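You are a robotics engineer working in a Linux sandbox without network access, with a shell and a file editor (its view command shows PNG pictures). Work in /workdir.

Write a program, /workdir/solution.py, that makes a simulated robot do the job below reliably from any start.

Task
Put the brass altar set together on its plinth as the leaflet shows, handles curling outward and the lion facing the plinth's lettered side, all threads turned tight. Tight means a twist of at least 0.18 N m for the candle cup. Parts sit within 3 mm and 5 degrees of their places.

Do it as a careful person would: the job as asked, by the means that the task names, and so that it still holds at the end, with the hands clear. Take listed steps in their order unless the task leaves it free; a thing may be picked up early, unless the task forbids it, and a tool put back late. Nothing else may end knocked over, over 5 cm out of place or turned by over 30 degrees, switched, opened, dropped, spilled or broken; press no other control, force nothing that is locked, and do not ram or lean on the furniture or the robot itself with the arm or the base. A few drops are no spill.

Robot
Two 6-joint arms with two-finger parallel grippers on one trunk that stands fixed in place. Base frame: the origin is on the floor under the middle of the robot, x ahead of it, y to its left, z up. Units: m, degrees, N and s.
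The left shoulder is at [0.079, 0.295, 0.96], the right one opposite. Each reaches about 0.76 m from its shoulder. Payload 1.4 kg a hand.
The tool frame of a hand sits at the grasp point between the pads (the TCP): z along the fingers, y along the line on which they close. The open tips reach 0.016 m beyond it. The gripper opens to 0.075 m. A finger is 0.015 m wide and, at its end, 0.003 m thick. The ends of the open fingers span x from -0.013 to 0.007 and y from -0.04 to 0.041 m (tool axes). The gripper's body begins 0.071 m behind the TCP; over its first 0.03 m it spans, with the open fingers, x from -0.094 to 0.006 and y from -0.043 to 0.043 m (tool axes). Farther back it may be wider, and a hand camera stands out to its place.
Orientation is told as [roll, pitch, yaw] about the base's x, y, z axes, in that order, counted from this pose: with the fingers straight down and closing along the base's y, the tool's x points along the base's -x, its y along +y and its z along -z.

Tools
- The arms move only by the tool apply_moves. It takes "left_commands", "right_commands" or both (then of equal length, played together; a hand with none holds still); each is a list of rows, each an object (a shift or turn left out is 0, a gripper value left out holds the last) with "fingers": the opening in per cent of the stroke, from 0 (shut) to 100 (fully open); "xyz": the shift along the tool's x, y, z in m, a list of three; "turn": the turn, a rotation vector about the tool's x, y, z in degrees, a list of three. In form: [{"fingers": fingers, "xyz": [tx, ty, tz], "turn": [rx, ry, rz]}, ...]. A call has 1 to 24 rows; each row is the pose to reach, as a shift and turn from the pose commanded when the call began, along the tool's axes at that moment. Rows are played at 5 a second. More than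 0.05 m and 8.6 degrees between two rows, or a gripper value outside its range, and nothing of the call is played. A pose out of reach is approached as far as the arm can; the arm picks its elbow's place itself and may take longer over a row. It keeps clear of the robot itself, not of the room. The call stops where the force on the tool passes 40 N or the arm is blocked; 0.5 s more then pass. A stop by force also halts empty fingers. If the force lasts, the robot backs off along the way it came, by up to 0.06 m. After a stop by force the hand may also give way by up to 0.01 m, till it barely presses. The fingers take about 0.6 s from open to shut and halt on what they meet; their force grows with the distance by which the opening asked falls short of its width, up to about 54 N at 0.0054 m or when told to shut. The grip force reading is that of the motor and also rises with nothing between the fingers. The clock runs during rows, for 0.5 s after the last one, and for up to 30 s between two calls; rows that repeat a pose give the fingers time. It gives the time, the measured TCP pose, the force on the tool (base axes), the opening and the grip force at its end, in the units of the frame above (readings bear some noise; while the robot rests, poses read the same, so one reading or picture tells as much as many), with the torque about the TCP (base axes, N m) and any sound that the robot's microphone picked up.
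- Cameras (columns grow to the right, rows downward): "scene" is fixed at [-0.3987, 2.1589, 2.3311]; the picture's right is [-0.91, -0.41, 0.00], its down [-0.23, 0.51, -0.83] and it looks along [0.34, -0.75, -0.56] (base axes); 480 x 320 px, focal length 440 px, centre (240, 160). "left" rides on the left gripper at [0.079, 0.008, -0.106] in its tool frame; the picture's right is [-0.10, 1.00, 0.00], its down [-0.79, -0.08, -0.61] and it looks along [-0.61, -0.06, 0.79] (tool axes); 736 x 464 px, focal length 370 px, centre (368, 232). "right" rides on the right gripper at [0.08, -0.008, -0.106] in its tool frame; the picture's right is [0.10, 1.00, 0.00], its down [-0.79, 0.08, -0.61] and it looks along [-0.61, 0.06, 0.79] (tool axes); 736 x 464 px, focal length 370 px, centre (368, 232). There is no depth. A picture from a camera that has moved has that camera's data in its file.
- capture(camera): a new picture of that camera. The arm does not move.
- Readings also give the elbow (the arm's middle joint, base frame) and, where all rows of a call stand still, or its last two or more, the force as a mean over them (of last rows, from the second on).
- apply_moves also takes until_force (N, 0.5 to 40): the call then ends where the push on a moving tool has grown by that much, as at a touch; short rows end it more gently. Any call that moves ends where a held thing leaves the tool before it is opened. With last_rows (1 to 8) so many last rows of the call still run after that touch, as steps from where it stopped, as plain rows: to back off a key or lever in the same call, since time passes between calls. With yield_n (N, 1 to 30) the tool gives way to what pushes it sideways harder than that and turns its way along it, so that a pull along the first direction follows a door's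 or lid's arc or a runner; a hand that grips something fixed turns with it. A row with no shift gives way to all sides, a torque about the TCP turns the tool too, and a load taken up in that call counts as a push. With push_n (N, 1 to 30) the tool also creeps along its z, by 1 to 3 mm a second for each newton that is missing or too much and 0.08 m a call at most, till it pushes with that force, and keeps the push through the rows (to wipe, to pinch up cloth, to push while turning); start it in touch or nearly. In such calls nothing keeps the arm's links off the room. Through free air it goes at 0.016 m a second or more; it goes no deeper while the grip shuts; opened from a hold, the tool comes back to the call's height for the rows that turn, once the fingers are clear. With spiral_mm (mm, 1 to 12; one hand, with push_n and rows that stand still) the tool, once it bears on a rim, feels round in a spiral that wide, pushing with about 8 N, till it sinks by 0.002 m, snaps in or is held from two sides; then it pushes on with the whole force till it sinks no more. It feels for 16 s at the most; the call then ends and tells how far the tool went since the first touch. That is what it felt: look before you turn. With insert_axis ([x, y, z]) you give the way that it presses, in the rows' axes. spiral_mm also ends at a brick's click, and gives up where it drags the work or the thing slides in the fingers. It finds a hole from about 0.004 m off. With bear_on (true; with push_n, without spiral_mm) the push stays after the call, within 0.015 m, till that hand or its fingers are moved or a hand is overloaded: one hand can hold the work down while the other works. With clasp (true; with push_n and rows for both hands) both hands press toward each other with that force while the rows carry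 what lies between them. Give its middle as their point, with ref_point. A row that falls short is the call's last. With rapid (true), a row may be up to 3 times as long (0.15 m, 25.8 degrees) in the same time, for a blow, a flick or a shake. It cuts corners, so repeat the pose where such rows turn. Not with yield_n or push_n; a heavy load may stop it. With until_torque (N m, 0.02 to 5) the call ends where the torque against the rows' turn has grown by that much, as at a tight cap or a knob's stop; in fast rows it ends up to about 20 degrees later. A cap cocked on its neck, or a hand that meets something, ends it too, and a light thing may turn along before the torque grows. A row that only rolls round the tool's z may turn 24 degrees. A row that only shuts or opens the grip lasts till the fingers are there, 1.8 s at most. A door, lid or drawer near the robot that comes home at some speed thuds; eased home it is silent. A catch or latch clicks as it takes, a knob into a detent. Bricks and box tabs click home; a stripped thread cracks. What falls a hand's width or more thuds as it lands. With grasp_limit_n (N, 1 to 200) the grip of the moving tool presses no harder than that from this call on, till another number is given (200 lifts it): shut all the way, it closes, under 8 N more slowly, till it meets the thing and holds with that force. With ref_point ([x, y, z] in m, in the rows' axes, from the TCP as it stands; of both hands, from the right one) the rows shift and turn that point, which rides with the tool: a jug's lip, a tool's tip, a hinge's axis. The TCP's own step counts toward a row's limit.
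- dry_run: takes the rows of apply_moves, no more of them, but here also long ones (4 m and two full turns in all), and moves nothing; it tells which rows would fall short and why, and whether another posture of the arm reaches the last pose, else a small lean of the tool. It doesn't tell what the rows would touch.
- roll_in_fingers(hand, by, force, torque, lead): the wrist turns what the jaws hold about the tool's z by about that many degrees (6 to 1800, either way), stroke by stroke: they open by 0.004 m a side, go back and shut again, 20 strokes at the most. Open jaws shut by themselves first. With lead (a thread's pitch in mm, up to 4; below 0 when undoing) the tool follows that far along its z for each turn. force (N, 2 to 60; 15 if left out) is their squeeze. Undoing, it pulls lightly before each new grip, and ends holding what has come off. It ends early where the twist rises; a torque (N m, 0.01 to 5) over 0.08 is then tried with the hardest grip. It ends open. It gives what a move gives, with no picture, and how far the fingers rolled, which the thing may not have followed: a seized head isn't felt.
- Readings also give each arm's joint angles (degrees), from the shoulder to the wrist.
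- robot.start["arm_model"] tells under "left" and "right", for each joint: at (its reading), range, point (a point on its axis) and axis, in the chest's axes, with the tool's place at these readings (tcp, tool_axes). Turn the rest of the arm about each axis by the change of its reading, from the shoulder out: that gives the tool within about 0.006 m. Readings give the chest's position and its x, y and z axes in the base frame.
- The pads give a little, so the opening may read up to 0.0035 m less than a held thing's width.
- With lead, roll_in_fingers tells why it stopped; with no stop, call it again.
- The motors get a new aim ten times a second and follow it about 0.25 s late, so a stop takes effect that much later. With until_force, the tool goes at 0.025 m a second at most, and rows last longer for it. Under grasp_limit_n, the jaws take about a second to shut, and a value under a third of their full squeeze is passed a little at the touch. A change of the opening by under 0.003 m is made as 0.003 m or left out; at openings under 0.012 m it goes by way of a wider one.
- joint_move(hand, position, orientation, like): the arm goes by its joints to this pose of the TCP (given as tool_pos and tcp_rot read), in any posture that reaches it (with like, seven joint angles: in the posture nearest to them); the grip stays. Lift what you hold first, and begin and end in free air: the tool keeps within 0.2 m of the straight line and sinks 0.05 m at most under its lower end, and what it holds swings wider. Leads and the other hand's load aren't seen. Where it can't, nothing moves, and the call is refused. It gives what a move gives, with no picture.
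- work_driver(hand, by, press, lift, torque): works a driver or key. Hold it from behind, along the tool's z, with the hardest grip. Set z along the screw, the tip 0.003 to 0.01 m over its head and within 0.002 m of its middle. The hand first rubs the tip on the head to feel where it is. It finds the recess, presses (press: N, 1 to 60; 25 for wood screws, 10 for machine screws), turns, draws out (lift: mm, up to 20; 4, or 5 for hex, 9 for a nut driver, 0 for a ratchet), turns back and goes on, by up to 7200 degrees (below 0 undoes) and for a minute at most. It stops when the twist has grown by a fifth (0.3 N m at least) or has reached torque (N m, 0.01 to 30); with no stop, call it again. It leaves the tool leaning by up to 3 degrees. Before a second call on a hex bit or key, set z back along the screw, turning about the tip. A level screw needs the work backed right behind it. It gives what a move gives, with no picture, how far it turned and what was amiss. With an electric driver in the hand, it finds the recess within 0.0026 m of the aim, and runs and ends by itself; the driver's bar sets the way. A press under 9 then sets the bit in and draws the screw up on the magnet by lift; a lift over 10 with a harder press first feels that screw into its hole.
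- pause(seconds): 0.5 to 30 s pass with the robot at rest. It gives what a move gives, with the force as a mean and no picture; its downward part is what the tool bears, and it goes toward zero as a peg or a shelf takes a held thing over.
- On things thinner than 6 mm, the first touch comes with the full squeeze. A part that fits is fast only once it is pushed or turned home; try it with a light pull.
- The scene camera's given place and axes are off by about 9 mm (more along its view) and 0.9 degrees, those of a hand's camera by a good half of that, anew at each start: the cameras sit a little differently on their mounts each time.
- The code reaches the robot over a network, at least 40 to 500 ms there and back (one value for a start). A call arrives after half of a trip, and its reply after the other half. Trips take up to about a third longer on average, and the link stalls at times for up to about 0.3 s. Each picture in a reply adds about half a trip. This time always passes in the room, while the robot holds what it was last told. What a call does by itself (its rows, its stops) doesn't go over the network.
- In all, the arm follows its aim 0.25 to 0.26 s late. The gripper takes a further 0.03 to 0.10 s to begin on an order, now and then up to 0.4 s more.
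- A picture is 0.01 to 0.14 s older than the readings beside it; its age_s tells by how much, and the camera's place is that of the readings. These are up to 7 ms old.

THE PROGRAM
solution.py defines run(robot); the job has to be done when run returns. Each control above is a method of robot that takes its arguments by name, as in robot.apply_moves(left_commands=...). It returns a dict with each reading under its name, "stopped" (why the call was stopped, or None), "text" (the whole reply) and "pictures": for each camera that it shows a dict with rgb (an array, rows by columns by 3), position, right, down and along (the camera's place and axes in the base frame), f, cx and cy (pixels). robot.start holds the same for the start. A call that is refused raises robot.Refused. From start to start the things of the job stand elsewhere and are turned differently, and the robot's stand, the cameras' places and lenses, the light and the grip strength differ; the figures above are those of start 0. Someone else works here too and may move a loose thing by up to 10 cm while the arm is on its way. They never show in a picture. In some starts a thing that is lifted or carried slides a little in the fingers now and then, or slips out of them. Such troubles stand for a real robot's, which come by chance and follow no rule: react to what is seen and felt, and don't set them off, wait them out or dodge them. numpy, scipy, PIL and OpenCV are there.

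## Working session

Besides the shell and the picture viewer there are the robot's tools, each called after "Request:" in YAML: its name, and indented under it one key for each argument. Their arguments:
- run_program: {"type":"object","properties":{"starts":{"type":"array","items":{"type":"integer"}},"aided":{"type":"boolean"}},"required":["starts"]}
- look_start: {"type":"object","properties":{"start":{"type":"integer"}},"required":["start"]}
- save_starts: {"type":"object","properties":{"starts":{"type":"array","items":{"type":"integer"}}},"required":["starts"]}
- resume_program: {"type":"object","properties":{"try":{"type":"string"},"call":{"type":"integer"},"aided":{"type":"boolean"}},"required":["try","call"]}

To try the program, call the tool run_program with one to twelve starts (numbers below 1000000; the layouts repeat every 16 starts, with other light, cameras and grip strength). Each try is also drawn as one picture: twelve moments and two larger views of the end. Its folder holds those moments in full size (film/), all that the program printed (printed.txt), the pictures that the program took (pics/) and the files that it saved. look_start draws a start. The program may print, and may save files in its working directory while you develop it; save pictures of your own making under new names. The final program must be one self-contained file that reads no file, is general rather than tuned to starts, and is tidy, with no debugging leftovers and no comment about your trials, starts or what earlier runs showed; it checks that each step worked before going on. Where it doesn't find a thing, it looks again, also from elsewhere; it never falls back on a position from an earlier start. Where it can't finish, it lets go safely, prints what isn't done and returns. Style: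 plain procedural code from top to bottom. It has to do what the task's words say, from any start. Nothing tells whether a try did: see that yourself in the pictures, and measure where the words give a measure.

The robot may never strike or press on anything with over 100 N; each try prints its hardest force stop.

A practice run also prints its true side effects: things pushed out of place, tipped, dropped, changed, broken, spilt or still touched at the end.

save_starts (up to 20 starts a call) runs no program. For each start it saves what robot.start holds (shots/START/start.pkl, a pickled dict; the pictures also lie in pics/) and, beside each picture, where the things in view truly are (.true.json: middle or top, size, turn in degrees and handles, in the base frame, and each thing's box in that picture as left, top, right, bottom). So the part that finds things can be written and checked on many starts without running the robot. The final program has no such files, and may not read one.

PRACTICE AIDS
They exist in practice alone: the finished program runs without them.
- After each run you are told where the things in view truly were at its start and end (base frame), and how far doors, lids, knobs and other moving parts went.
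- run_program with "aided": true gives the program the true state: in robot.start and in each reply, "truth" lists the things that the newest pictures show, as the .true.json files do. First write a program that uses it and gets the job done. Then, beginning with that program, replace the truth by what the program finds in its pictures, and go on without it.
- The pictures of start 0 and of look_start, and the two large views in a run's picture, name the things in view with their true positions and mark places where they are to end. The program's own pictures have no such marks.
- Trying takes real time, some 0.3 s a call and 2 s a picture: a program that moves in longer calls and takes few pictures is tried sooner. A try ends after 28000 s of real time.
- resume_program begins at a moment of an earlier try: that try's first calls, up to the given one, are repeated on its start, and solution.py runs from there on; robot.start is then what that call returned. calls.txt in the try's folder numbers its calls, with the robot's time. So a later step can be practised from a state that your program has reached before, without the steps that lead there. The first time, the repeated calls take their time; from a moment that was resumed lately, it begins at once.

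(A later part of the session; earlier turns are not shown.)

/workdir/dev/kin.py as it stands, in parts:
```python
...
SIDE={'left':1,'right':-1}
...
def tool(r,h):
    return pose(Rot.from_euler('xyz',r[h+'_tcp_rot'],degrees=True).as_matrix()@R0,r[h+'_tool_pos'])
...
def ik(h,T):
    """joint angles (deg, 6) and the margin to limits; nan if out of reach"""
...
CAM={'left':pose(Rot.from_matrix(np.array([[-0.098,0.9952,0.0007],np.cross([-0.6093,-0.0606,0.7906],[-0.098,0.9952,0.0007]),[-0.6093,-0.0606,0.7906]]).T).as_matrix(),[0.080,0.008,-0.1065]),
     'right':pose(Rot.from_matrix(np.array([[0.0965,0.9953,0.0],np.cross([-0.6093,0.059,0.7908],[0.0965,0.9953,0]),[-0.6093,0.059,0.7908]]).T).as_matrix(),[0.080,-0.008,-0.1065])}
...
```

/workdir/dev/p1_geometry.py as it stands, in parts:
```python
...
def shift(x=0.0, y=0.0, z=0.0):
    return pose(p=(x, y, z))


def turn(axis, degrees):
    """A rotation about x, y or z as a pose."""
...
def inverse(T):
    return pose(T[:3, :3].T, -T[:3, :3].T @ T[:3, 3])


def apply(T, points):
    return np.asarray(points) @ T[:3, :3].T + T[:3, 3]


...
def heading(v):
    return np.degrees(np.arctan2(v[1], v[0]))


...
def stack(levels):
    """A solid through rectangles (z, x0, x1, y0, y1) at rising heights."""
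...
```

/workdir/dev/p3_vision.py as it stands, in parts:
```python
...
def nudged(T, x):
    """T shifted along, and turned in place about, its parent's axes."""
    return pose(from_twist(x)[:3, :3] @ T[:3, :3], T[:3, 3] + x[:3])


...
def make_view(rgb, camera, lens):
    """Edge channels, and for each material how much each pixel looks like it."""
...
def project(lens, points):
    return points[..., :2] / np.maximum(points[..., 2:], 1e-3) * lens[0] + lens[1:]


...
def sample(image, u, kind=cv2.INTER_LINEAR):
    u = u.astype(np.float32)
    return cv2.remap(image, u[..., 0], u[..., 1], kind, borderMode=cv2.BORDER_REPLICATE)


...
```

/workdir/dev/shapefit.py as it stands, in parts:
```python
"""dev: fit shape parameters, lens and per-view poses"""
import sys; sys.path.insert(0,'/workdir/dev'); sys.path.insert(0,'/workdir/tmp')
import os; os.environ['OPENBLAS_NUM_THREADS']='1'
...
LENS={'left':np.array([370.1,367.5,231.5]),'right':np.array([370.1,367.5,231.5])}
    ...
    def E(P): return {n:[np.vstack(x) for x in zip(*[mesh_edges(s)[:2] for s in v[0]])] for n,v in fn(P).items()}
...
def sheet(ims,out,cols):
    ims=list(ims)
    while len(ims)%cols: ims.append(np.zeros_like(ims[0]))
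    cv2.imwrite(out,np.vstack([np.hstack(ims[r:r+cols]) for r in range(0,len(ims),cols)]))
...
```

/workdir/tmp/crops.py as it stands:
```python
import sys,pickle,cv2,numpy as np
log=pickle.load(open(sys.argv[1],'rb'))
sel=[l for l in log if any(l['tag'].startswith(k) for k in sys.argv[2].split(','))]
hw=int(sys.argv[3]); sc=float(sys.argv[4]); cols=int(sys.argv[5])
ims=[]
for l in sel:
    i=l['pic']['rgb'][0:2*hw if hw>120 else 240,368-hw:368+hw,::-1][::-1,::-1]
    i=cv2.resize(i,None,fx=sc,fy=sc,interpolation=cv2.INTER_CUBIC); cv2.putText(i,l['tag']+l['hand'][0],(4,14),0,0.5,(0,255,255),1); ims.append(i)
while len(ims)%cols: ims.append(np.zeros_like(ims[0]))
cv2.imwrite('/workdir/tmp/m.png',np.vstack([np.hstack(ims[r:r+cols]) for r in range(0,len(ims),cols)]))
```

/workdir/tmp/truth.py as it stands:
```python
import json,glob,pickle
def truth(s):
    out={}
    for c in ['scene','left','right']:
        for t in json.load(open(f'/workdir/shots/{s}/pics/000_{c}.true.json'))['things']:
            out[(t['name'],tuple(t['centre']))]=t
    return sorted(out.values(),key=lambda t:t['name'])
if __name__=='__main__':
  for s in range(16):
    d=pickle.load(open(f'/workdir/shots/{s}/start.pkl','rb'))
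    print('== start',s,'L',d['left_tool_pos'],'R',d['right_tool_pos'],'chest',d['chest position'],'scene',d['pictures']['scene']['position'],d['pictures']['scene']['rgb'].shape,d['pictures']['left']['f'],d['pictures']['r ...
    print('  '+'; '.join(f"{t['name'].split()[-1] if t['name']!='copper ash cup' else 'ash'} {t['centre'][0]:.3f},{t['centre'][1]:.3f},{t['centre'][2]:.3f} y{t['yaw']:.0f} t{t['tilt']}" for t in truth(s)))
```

View /workdir/tmp/m.png

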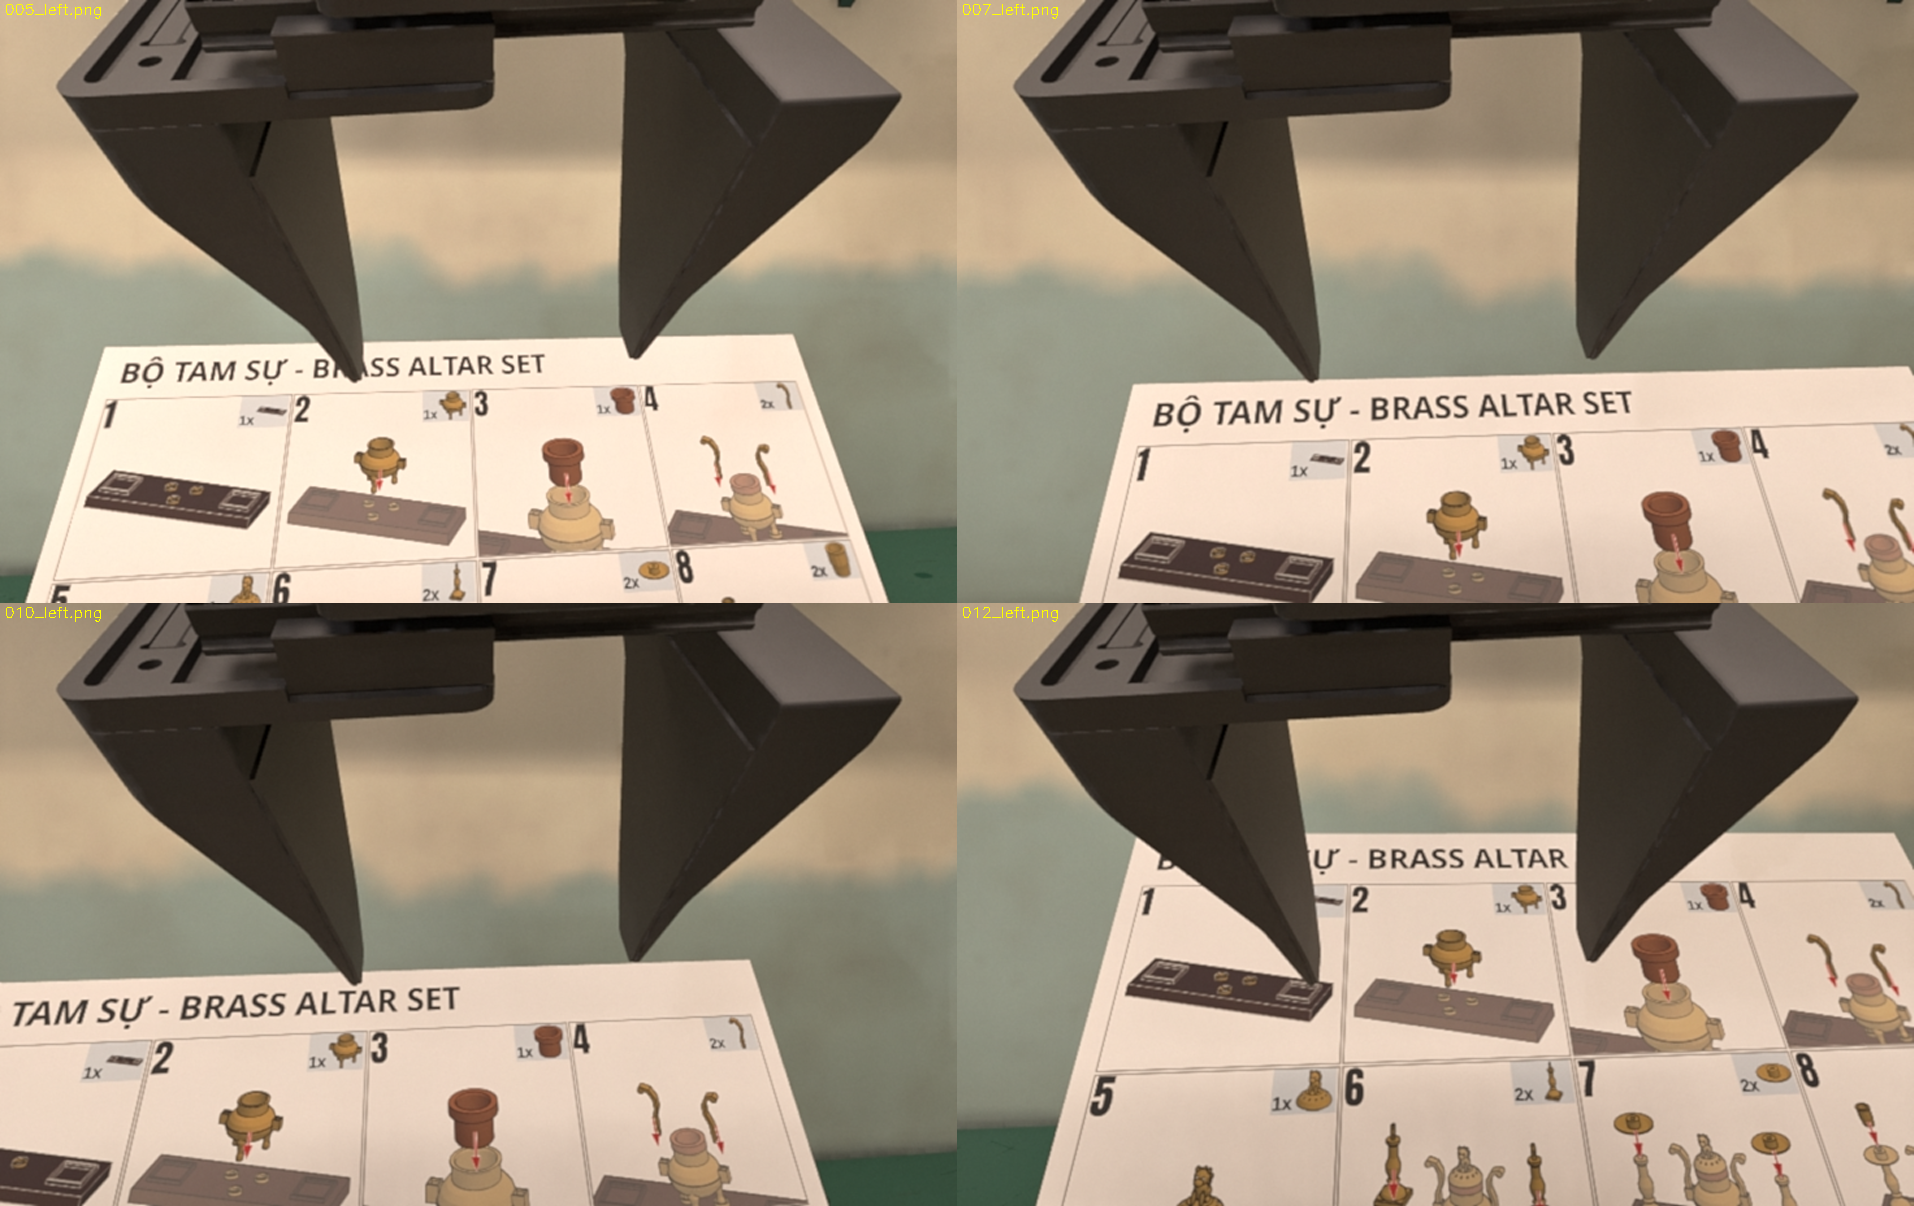

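```bash
cd /workdir && python3 tmp/crops.py runs/004_start4/log.pkl censer 120 2 4; cp tmp/m.png tmp/m1.png;  python3 tmp/crops.py runs/004_start4/log.pkl lid,ash 85 2 5; cp tmp/m.png tmp/m2.png
```

```text
(no output)
```

View /workdir/tmp/m1.png

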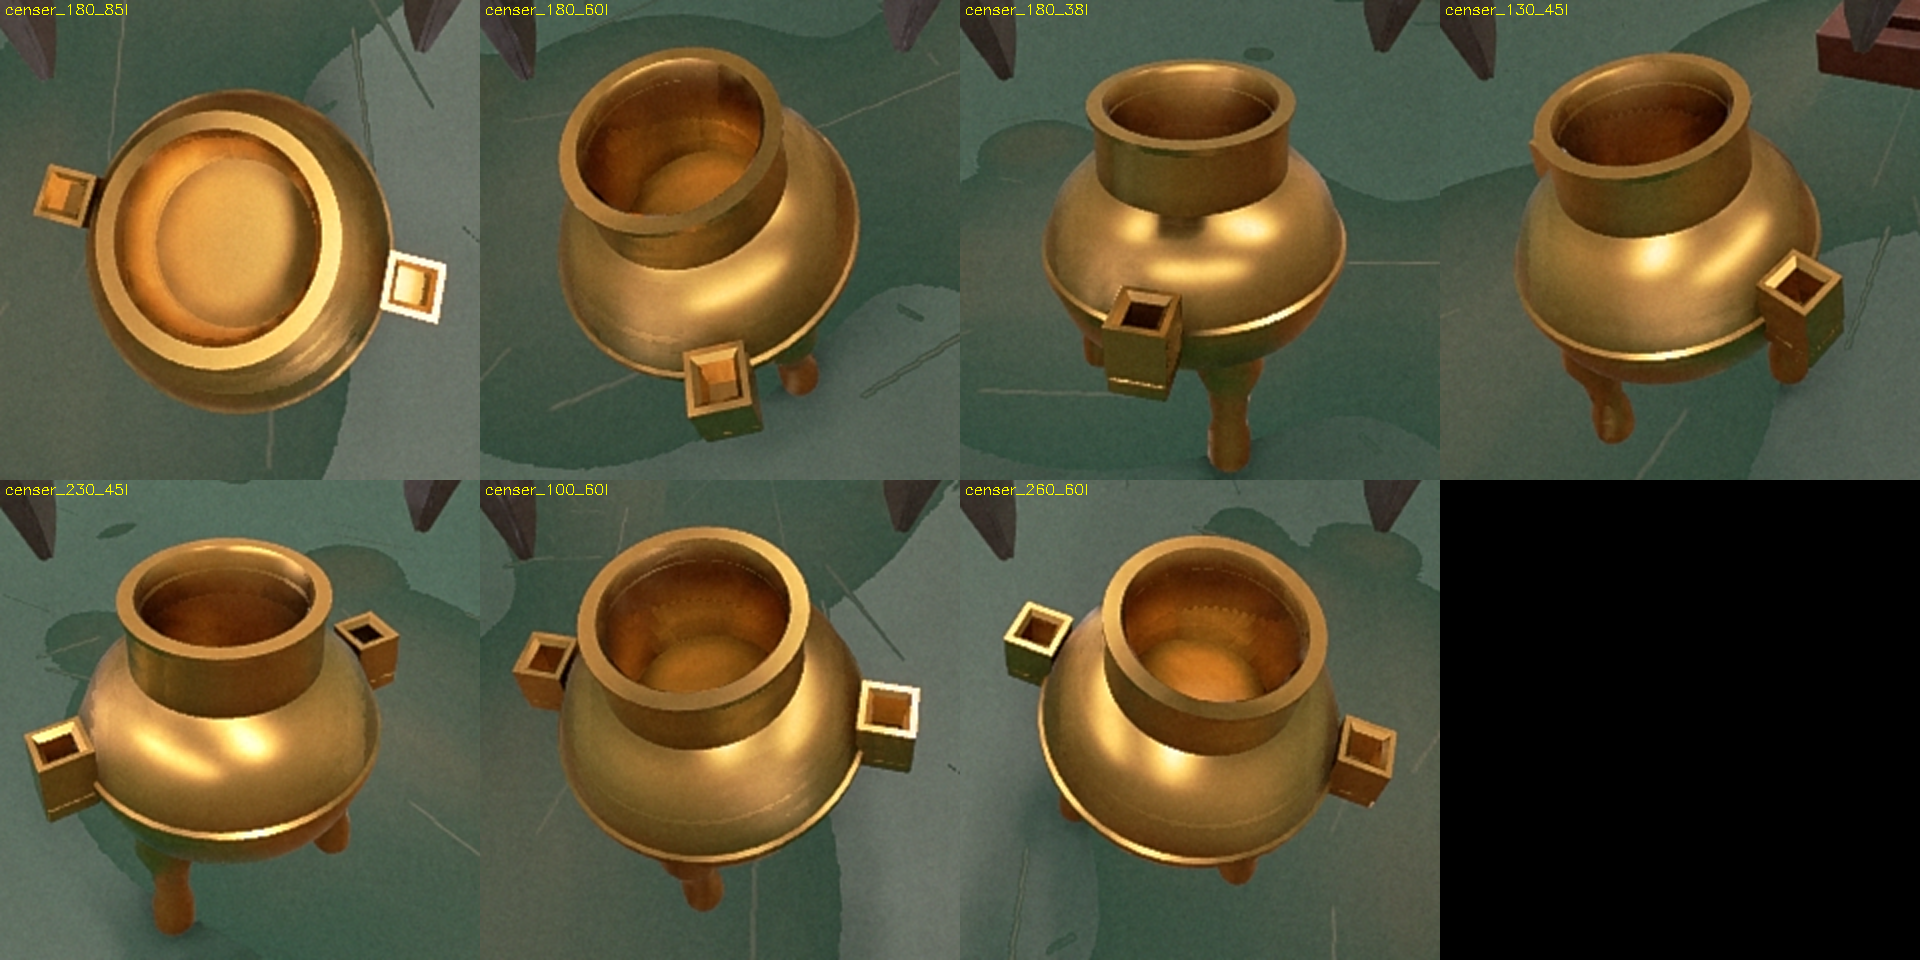

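View /workdir/tmp/m2.png

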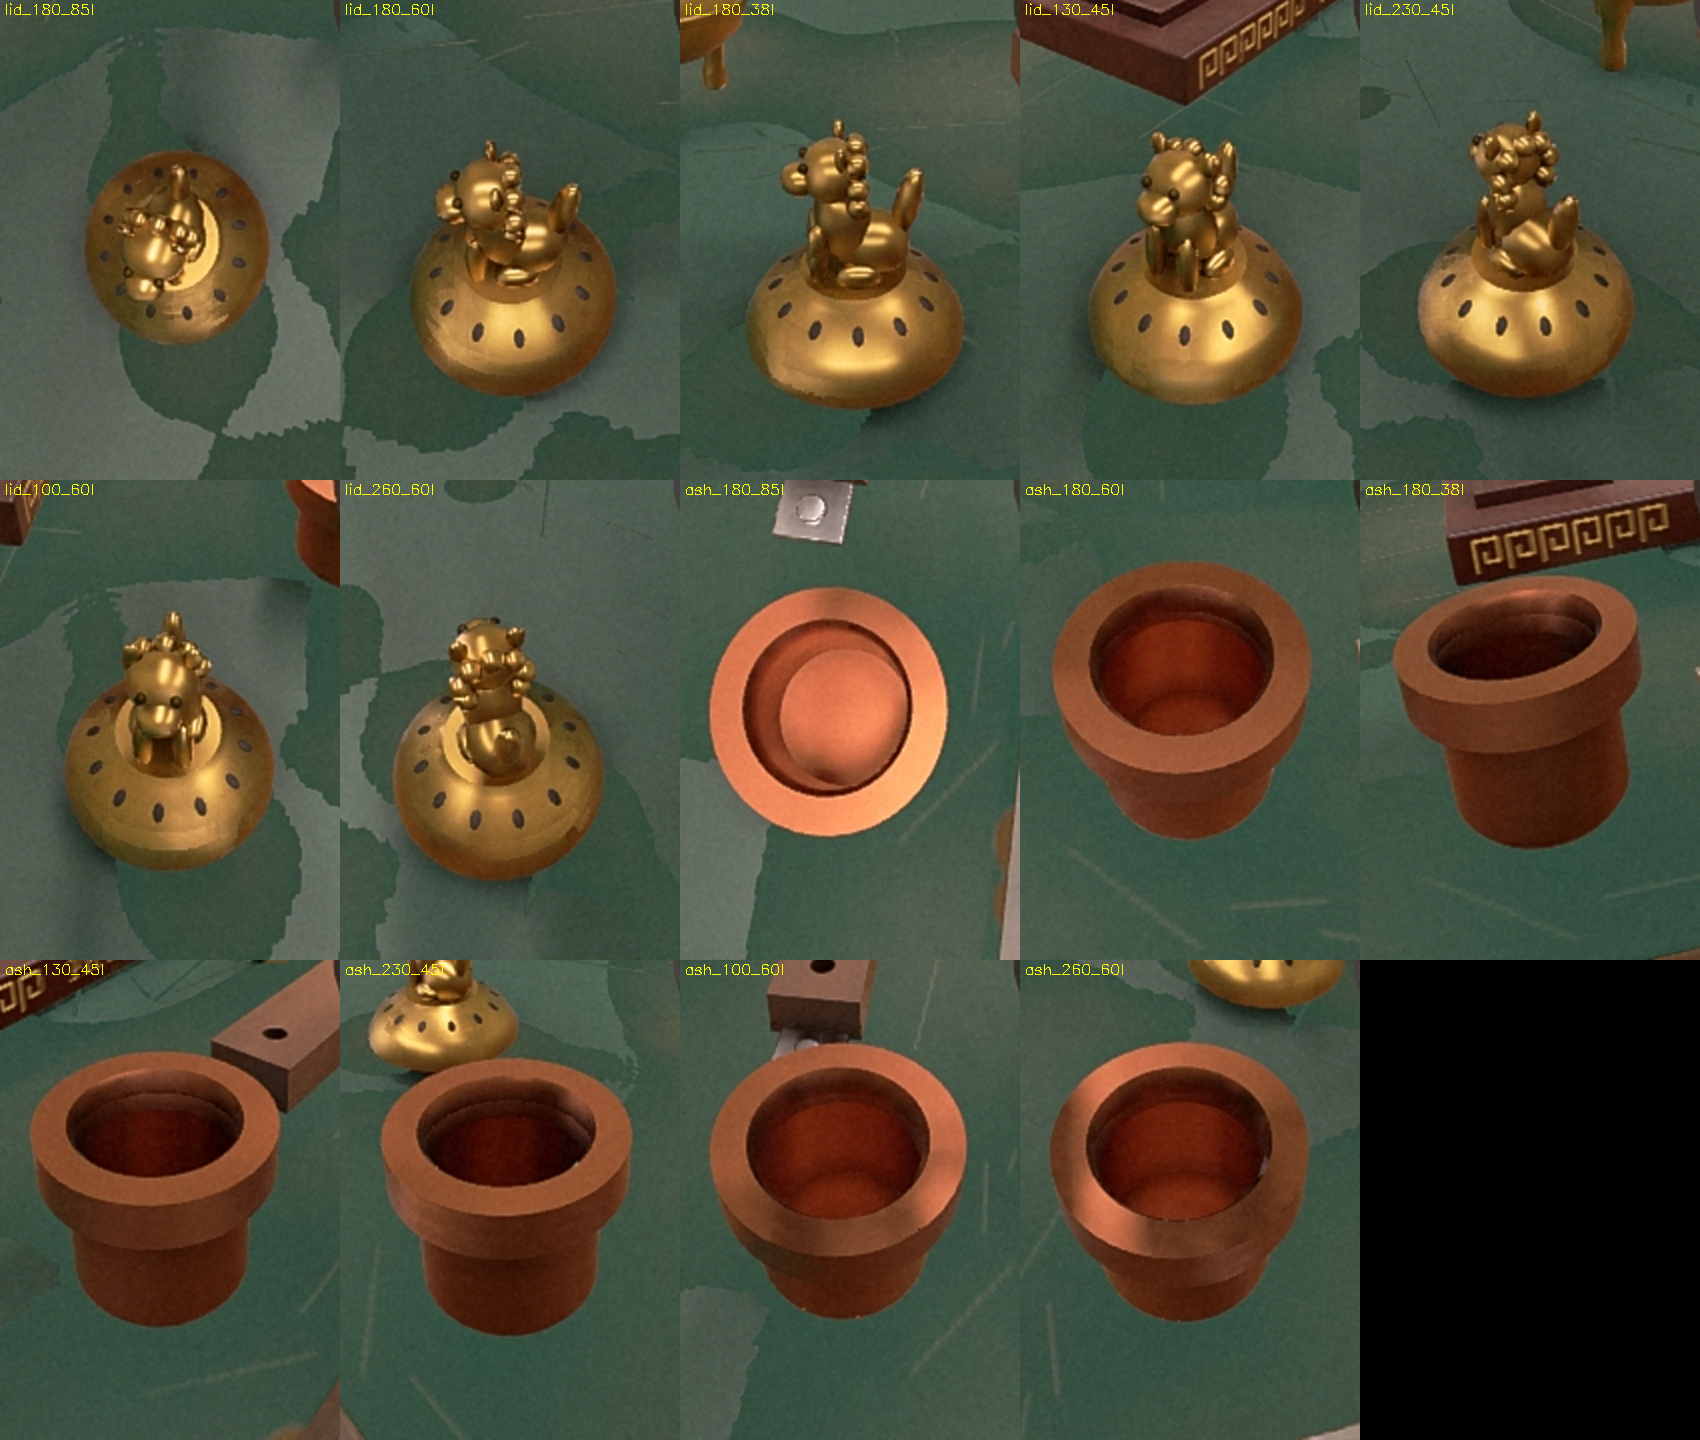

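```bash
cd /workdir && python3 tmp/crops.py runs/004_start4/log.pkl handle 95 2 5; cp tmp/m.png tmp/m1.png;  python3 tmp/crops.py runs/004_start4/log.pkl stick,pan 110 1.7 5; cp tmp/m.png tmp/m2.png
```

```text
(no output)
```

View /workdir/tmp/m1.png

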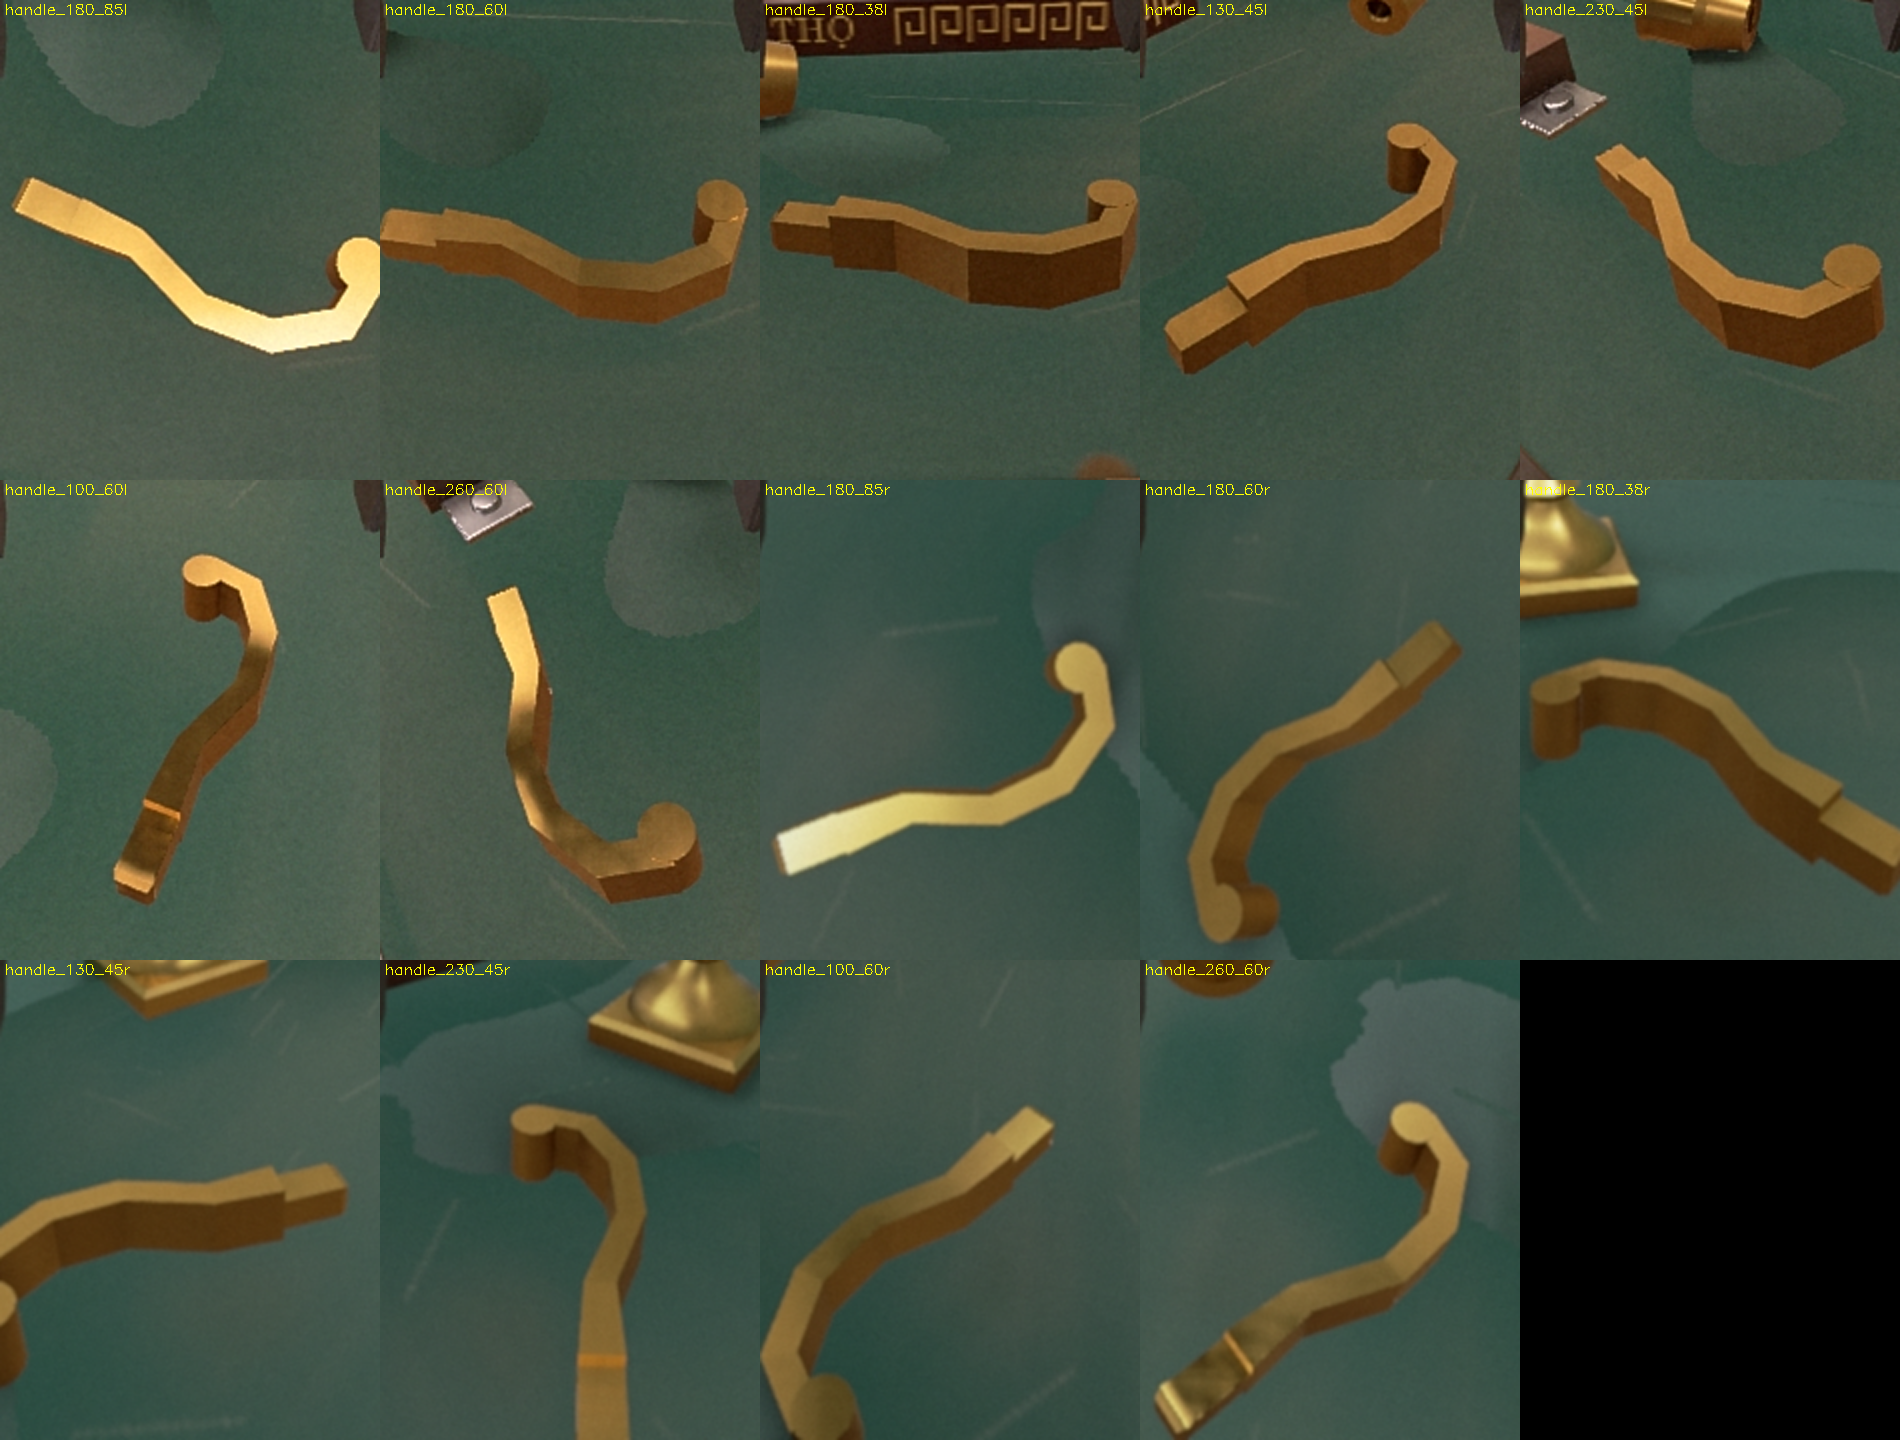

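View /workdir/tmp/m2.png

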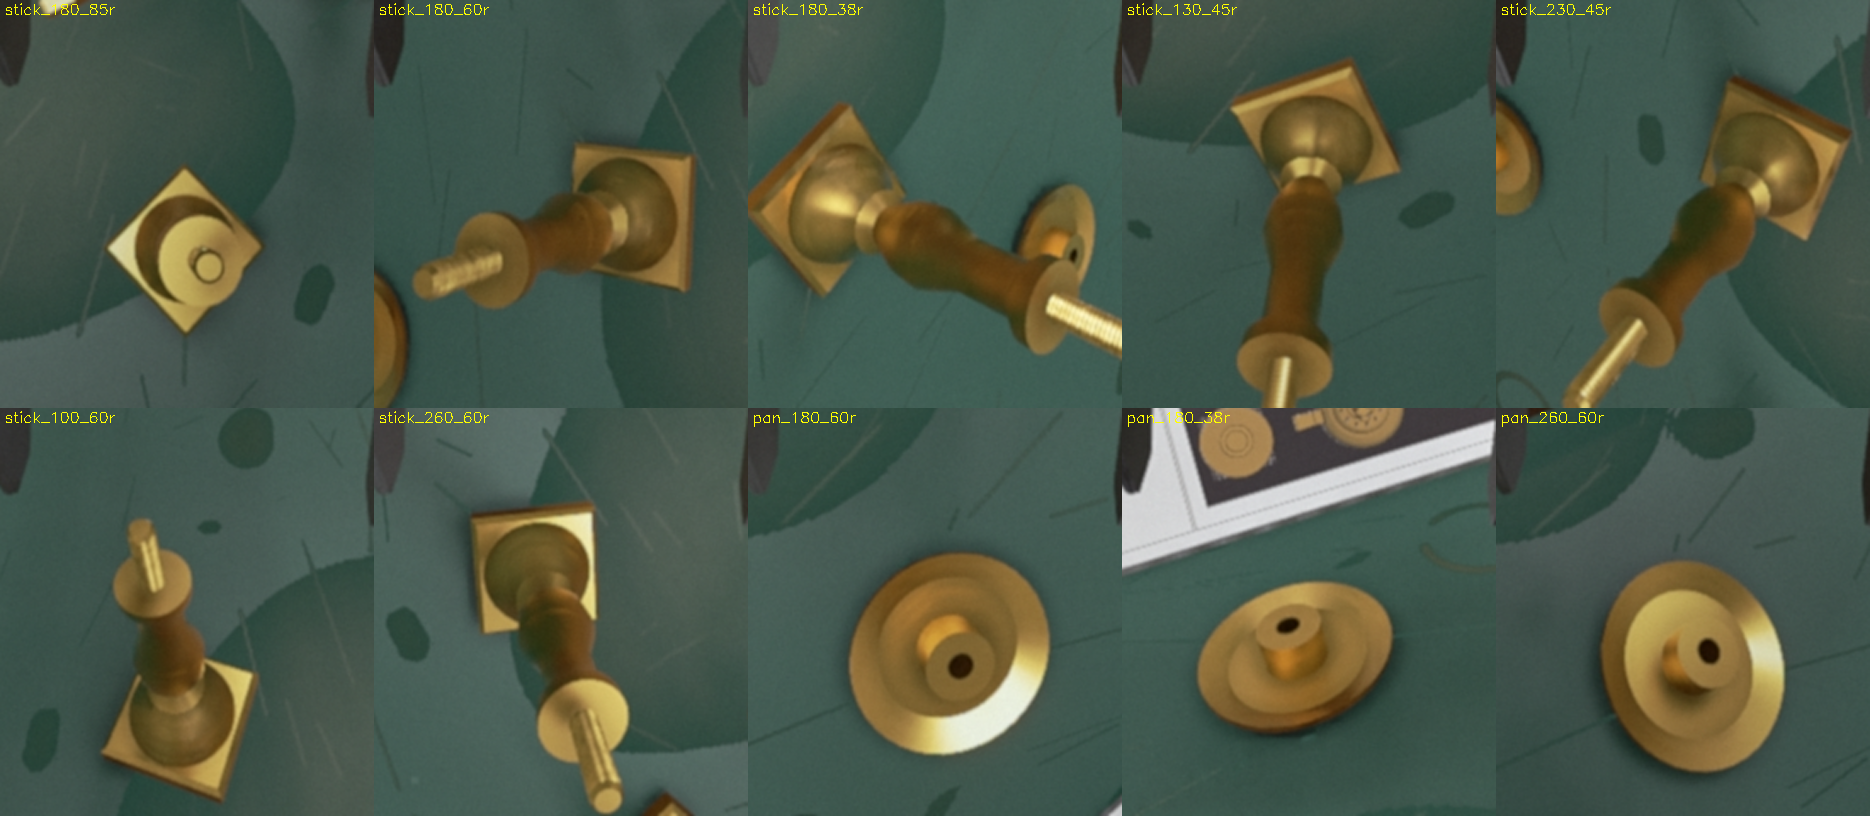

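```bash
cd /workdir && cat > dev/p2_arm_tmp.py <<'E'
from p1_geometry import *
import kin
def chain(h,q):
    s=kin.SIDE[h]
    A=shift(0.06,0.3*s,0.96)@turn('z',-s*q[0]); B=A@shift(0.02)@turn('y',q[1]); C=B@shift(0,0,0.264)@turn('y',q[2]-90)
    D=C@shift(0.245,0,0.06)@turn('y',q[3]); E=D@shift(0.074)@turn('z',s*(q[4]-90)); F=E@turn('x',-s*q[5])
    return [A,B,C,D,E,F,F@shift(0.1663,0,-0.044)@turn('y',90)]
E
python3 tmp/kinfit.py 2>&1 | head -40
```

```text
(np.float64(3.885780586188048e-16), np.float64(1.0923707738645299e-14))
left 0 off [ 0.03 -0.02  0.12 -0.35  0.45  0.55] cam [10.93 -0.32 -7.17 -0.14  0.23 -0.07] pl [1.09 1.14 0.3 ] 
   comp [0. 0. 0. 0. 0. 0.] play [0. 0. 0. 0. 0. 0.] 
   med|res|*1.48 [0.92 0.71 0.99 0.26 0.32 0.25] max [ 3.14 14.4  15.22  4.07  2.64  0.81]
left 2 off [-0.01 -0.92  0.38 -0.14  0.42  0.51] cam [10.77 -0.34 -8.09 -0.13  0.24 -0.09] pl [0.33 1.74 3.02] 
   comp [-0.    0.07 -0.05  0.12 -0.5   0.01] play [ 0.   -0.04  0.02 -0.01  0.01 -0.17] 
   med|res|*1.48 [0.93 0.86 0.9  0.18 0.33 0.3 ] max [ 3.13 14.31 14.42  4.17  2.57  0.67]
cal_4 0.77 [  0.35  13.24 -12.33   4.12   1.01   0.21] [ 48.  26.  91.  47. 111. -60.]
cal_11 0.87 [-2.1   3.65 -3.83  1.4   1.23  0.15] [ 32.  26.  94.  32. 102. -53.]
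cal_15 0.67 [ -2.   -14.31 -14.42  -4.17   2.57  -0.66] [ 20.  10. 118.  18.  94. 103.]
cal_21 0.77 [ -2.95   6.44 -10.15   2.76   2.16  -0.15] [ 32.  40.  67.  62.  98. -36.]
(np.float64(1.2412670766236366e-16), np.float64(1.7727512167768892e-14))
right 0 off [-0.75  1.73 -1.39  1.88 -0.98 -2.37] cam [-8.26  2.54  2.48  0.28  0.14 -0.46] pl [-0.98  0.03 -2.48] 
   comp [0. 0. 0. 0. 0. 0.] play [0. 0. 0. 0. 0. 0.] 
   med|res|*1.48 [1.08 1.   1.25 0.21 0.48 0.25] max [ 3.34  4.97 19.06  4.13  4.08  1.26]
right 2 off [-0.78  1.79 -1.87  1.42 -1.08 -2.38] cam [-8.2   2.63  4.39  0.28  0.15 -0.47] pl [-0.7   0.14 -4.54] 
   comp [ 0.   -0.02  0.15  0.39 -0.88 -0.04] play [ 0.    0.07 -0.07  0.06  0.32 -0.11] 
   med|res|*1.48 [1.11 0.92 1.26 0.22 0.39 0.27] max [ 4.05  4.7  18.5   4.18  3.67  1.32]
cal_2 0.74 [-0.26 -1.65 -6.8  -0.97  0.25  0.34] [ 40.  23. 115. -10.  82. -54.]
cal_3 0.65 [ 0.74  1.15 -5.23  0.83  0.27  0.34] [38. 45. 83. 12. 94. 53.]
cal_5 0.53 [ -4.05   4.7  -18.5    4.18   3.67  -1.32] [ 40.  52.  59.  60.  99. 112.]
cal_9 0.59 [-1.52  3.76 -0.69  1.46  0.55  1.1 ] [27. 63. 29. 60. 56. 61.]
cal_14 0.85 [ 0.03 -0.66 -6.   -0.09  0.6   0.57] [ 38.  19. 103.  15.  82. -50.]
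```

```bash
cd /workdir && cat > tmp/c4.py <<'E'
import sys; sys.path.insert(0,'/workdir/dev')
from shapefit import *
from p2_arm_tmp import chain
OFF={'left':([0.03,-0.02,0.12,-0.35,0.45,0.55],[10.93,-0.32,-7.17,-0.14,0.23,-0.07]),'right':([-0.78,1.79,-1.5,1.8,-1.0,-2.38],[-8.2,2.6,3.5,0.28,0.15,-0.47])}
def mount(h): x=np.array(OFF[h][1]); return nudged(kin.CAM[h],np.r_[x[:3]*MM,np.radians(x[3:])])
def truecam(l):
    h=l['hand']; return chain(h,kin.ik(h,kin.tool(l['read'],h))+OFF[h][0])[-1]@mount(h)
LOG=pickle.load(open('/workdir/runs/004_start4/log.pkl','rb'))
def get(tag,W,hand=None):
    V=[l for l in LOG if l['tag'].startswith(tag) and hand in (None,l['hand'])]
    for l in V:
        l['view']=make_view(l['pic']['rgb'],'cam',LENS['left']); l['T']=inverse(truecam(l))@W; l['mount']=mount(l['hand'])
    return V
def rect(l,P,ur,vr,sc=5,grid=10):
    """image of the plane P (object frame; u along its x, v along its y)"""
    u,v=np.meshgrid(np.arange(ur[0],ur[1],1/sc),np.arange(vr[1],vr[0],-1/sc))
    X=apply(l['T']@P,np.stack([u,v,0*u],-1)*MM); im=sample(l['pic']['rgb'],project(LENS['left'],X),cv2.INTER_CUBIC)[:,:,::-1].copy(); o=im.copy()
    for a in range(int(np.ceil(ur[0]/grid)*grid),ur[1],grid):
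        x=int((a-ur[0])*sc); cv2.line(o,(x,0),(x,9999),(255,255,255),1); cv2.putText(im,str(a),(x+1,10),0,0.35,(255,255,0),1)
    for a in range(int(np.ceil(vr[0]/grid)*grid),vr[1],grid):
        y=int((vr[1]-a)*sc); cv2.line(o,(0,y),(9999,y),(255,255,255),1); cv2.putText(im,str(a),(0,y-1),0,0.35,(255,255,0),1)
    return cv2.addWeighted(im,0.8,o,0.2,0)
def facing(l):
    e=inverse(l['T'])[:3,3]; return turn('z',heading(e)+90)@turn('x',90)
def at(x,y,yaw=0): return shift(x,y,0.74)@turn('z',yaw)
E
cat > tmp/a.py <<'E'
from c4 import *
ims=[]
for tag,W,h,k in (('censer',at(.539,.453,167),None,2),('censer',at(.539,.453,167),None,4),('stick',at(.534,-.312,158),None,2),('lid',at(.386,.364,-177),None,2),('ash',at(.332,.264),None,2),('pan',at(.681,-.011),None,1)):
    l=get(tag,W,h)[k]; ims.append(rect(l,facing(l),(-60,60),(-20,140),5))
sheet(ims,'tmp/m.png',3)
ims=[]
for tag,W,h,k in (('handle',at(.337,.005,-13),'left',0),('handle',at(.452,-.202,142),'right',0)):
    l=get(tag,W,h)[k]; ims.append(rect(l,shift(0,0,0.014),(-30,30),(-50,50),10,5))
l=get('lid',at(.386,.364,-177))[2]; ims.append(rect(l,turn('z',90)@turn('x',90),(-30,30),(-20,80),10,5))
sheet(ims,'tmp/m1.png',3)
E
PYTHONPATH=tmp python3 tmp/a.py
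```

```text
Traceback (most recent call last):
  File "/workdir/tmp/a.py", line 1, in <module>
    from c4 import *
  File "/workdir/tmp/c4.py", line 2, in <module>
    from shapefit import *
  File "/workdir/dev/shapefit.py", line 4, in <module>
    from p3_vision import *
  File "/workdir/dev/p3_vision.py", line 1, in <module>
    from p1_geometry import *  # DEV
    ^^^^^^^^^^^^^^^^^^^^^^^^^
  File "/workdir/dev/p1_geometry.py", line 1, in <module>
    import cv2
ModuleNotFoundError: No module named 'cv2'
```

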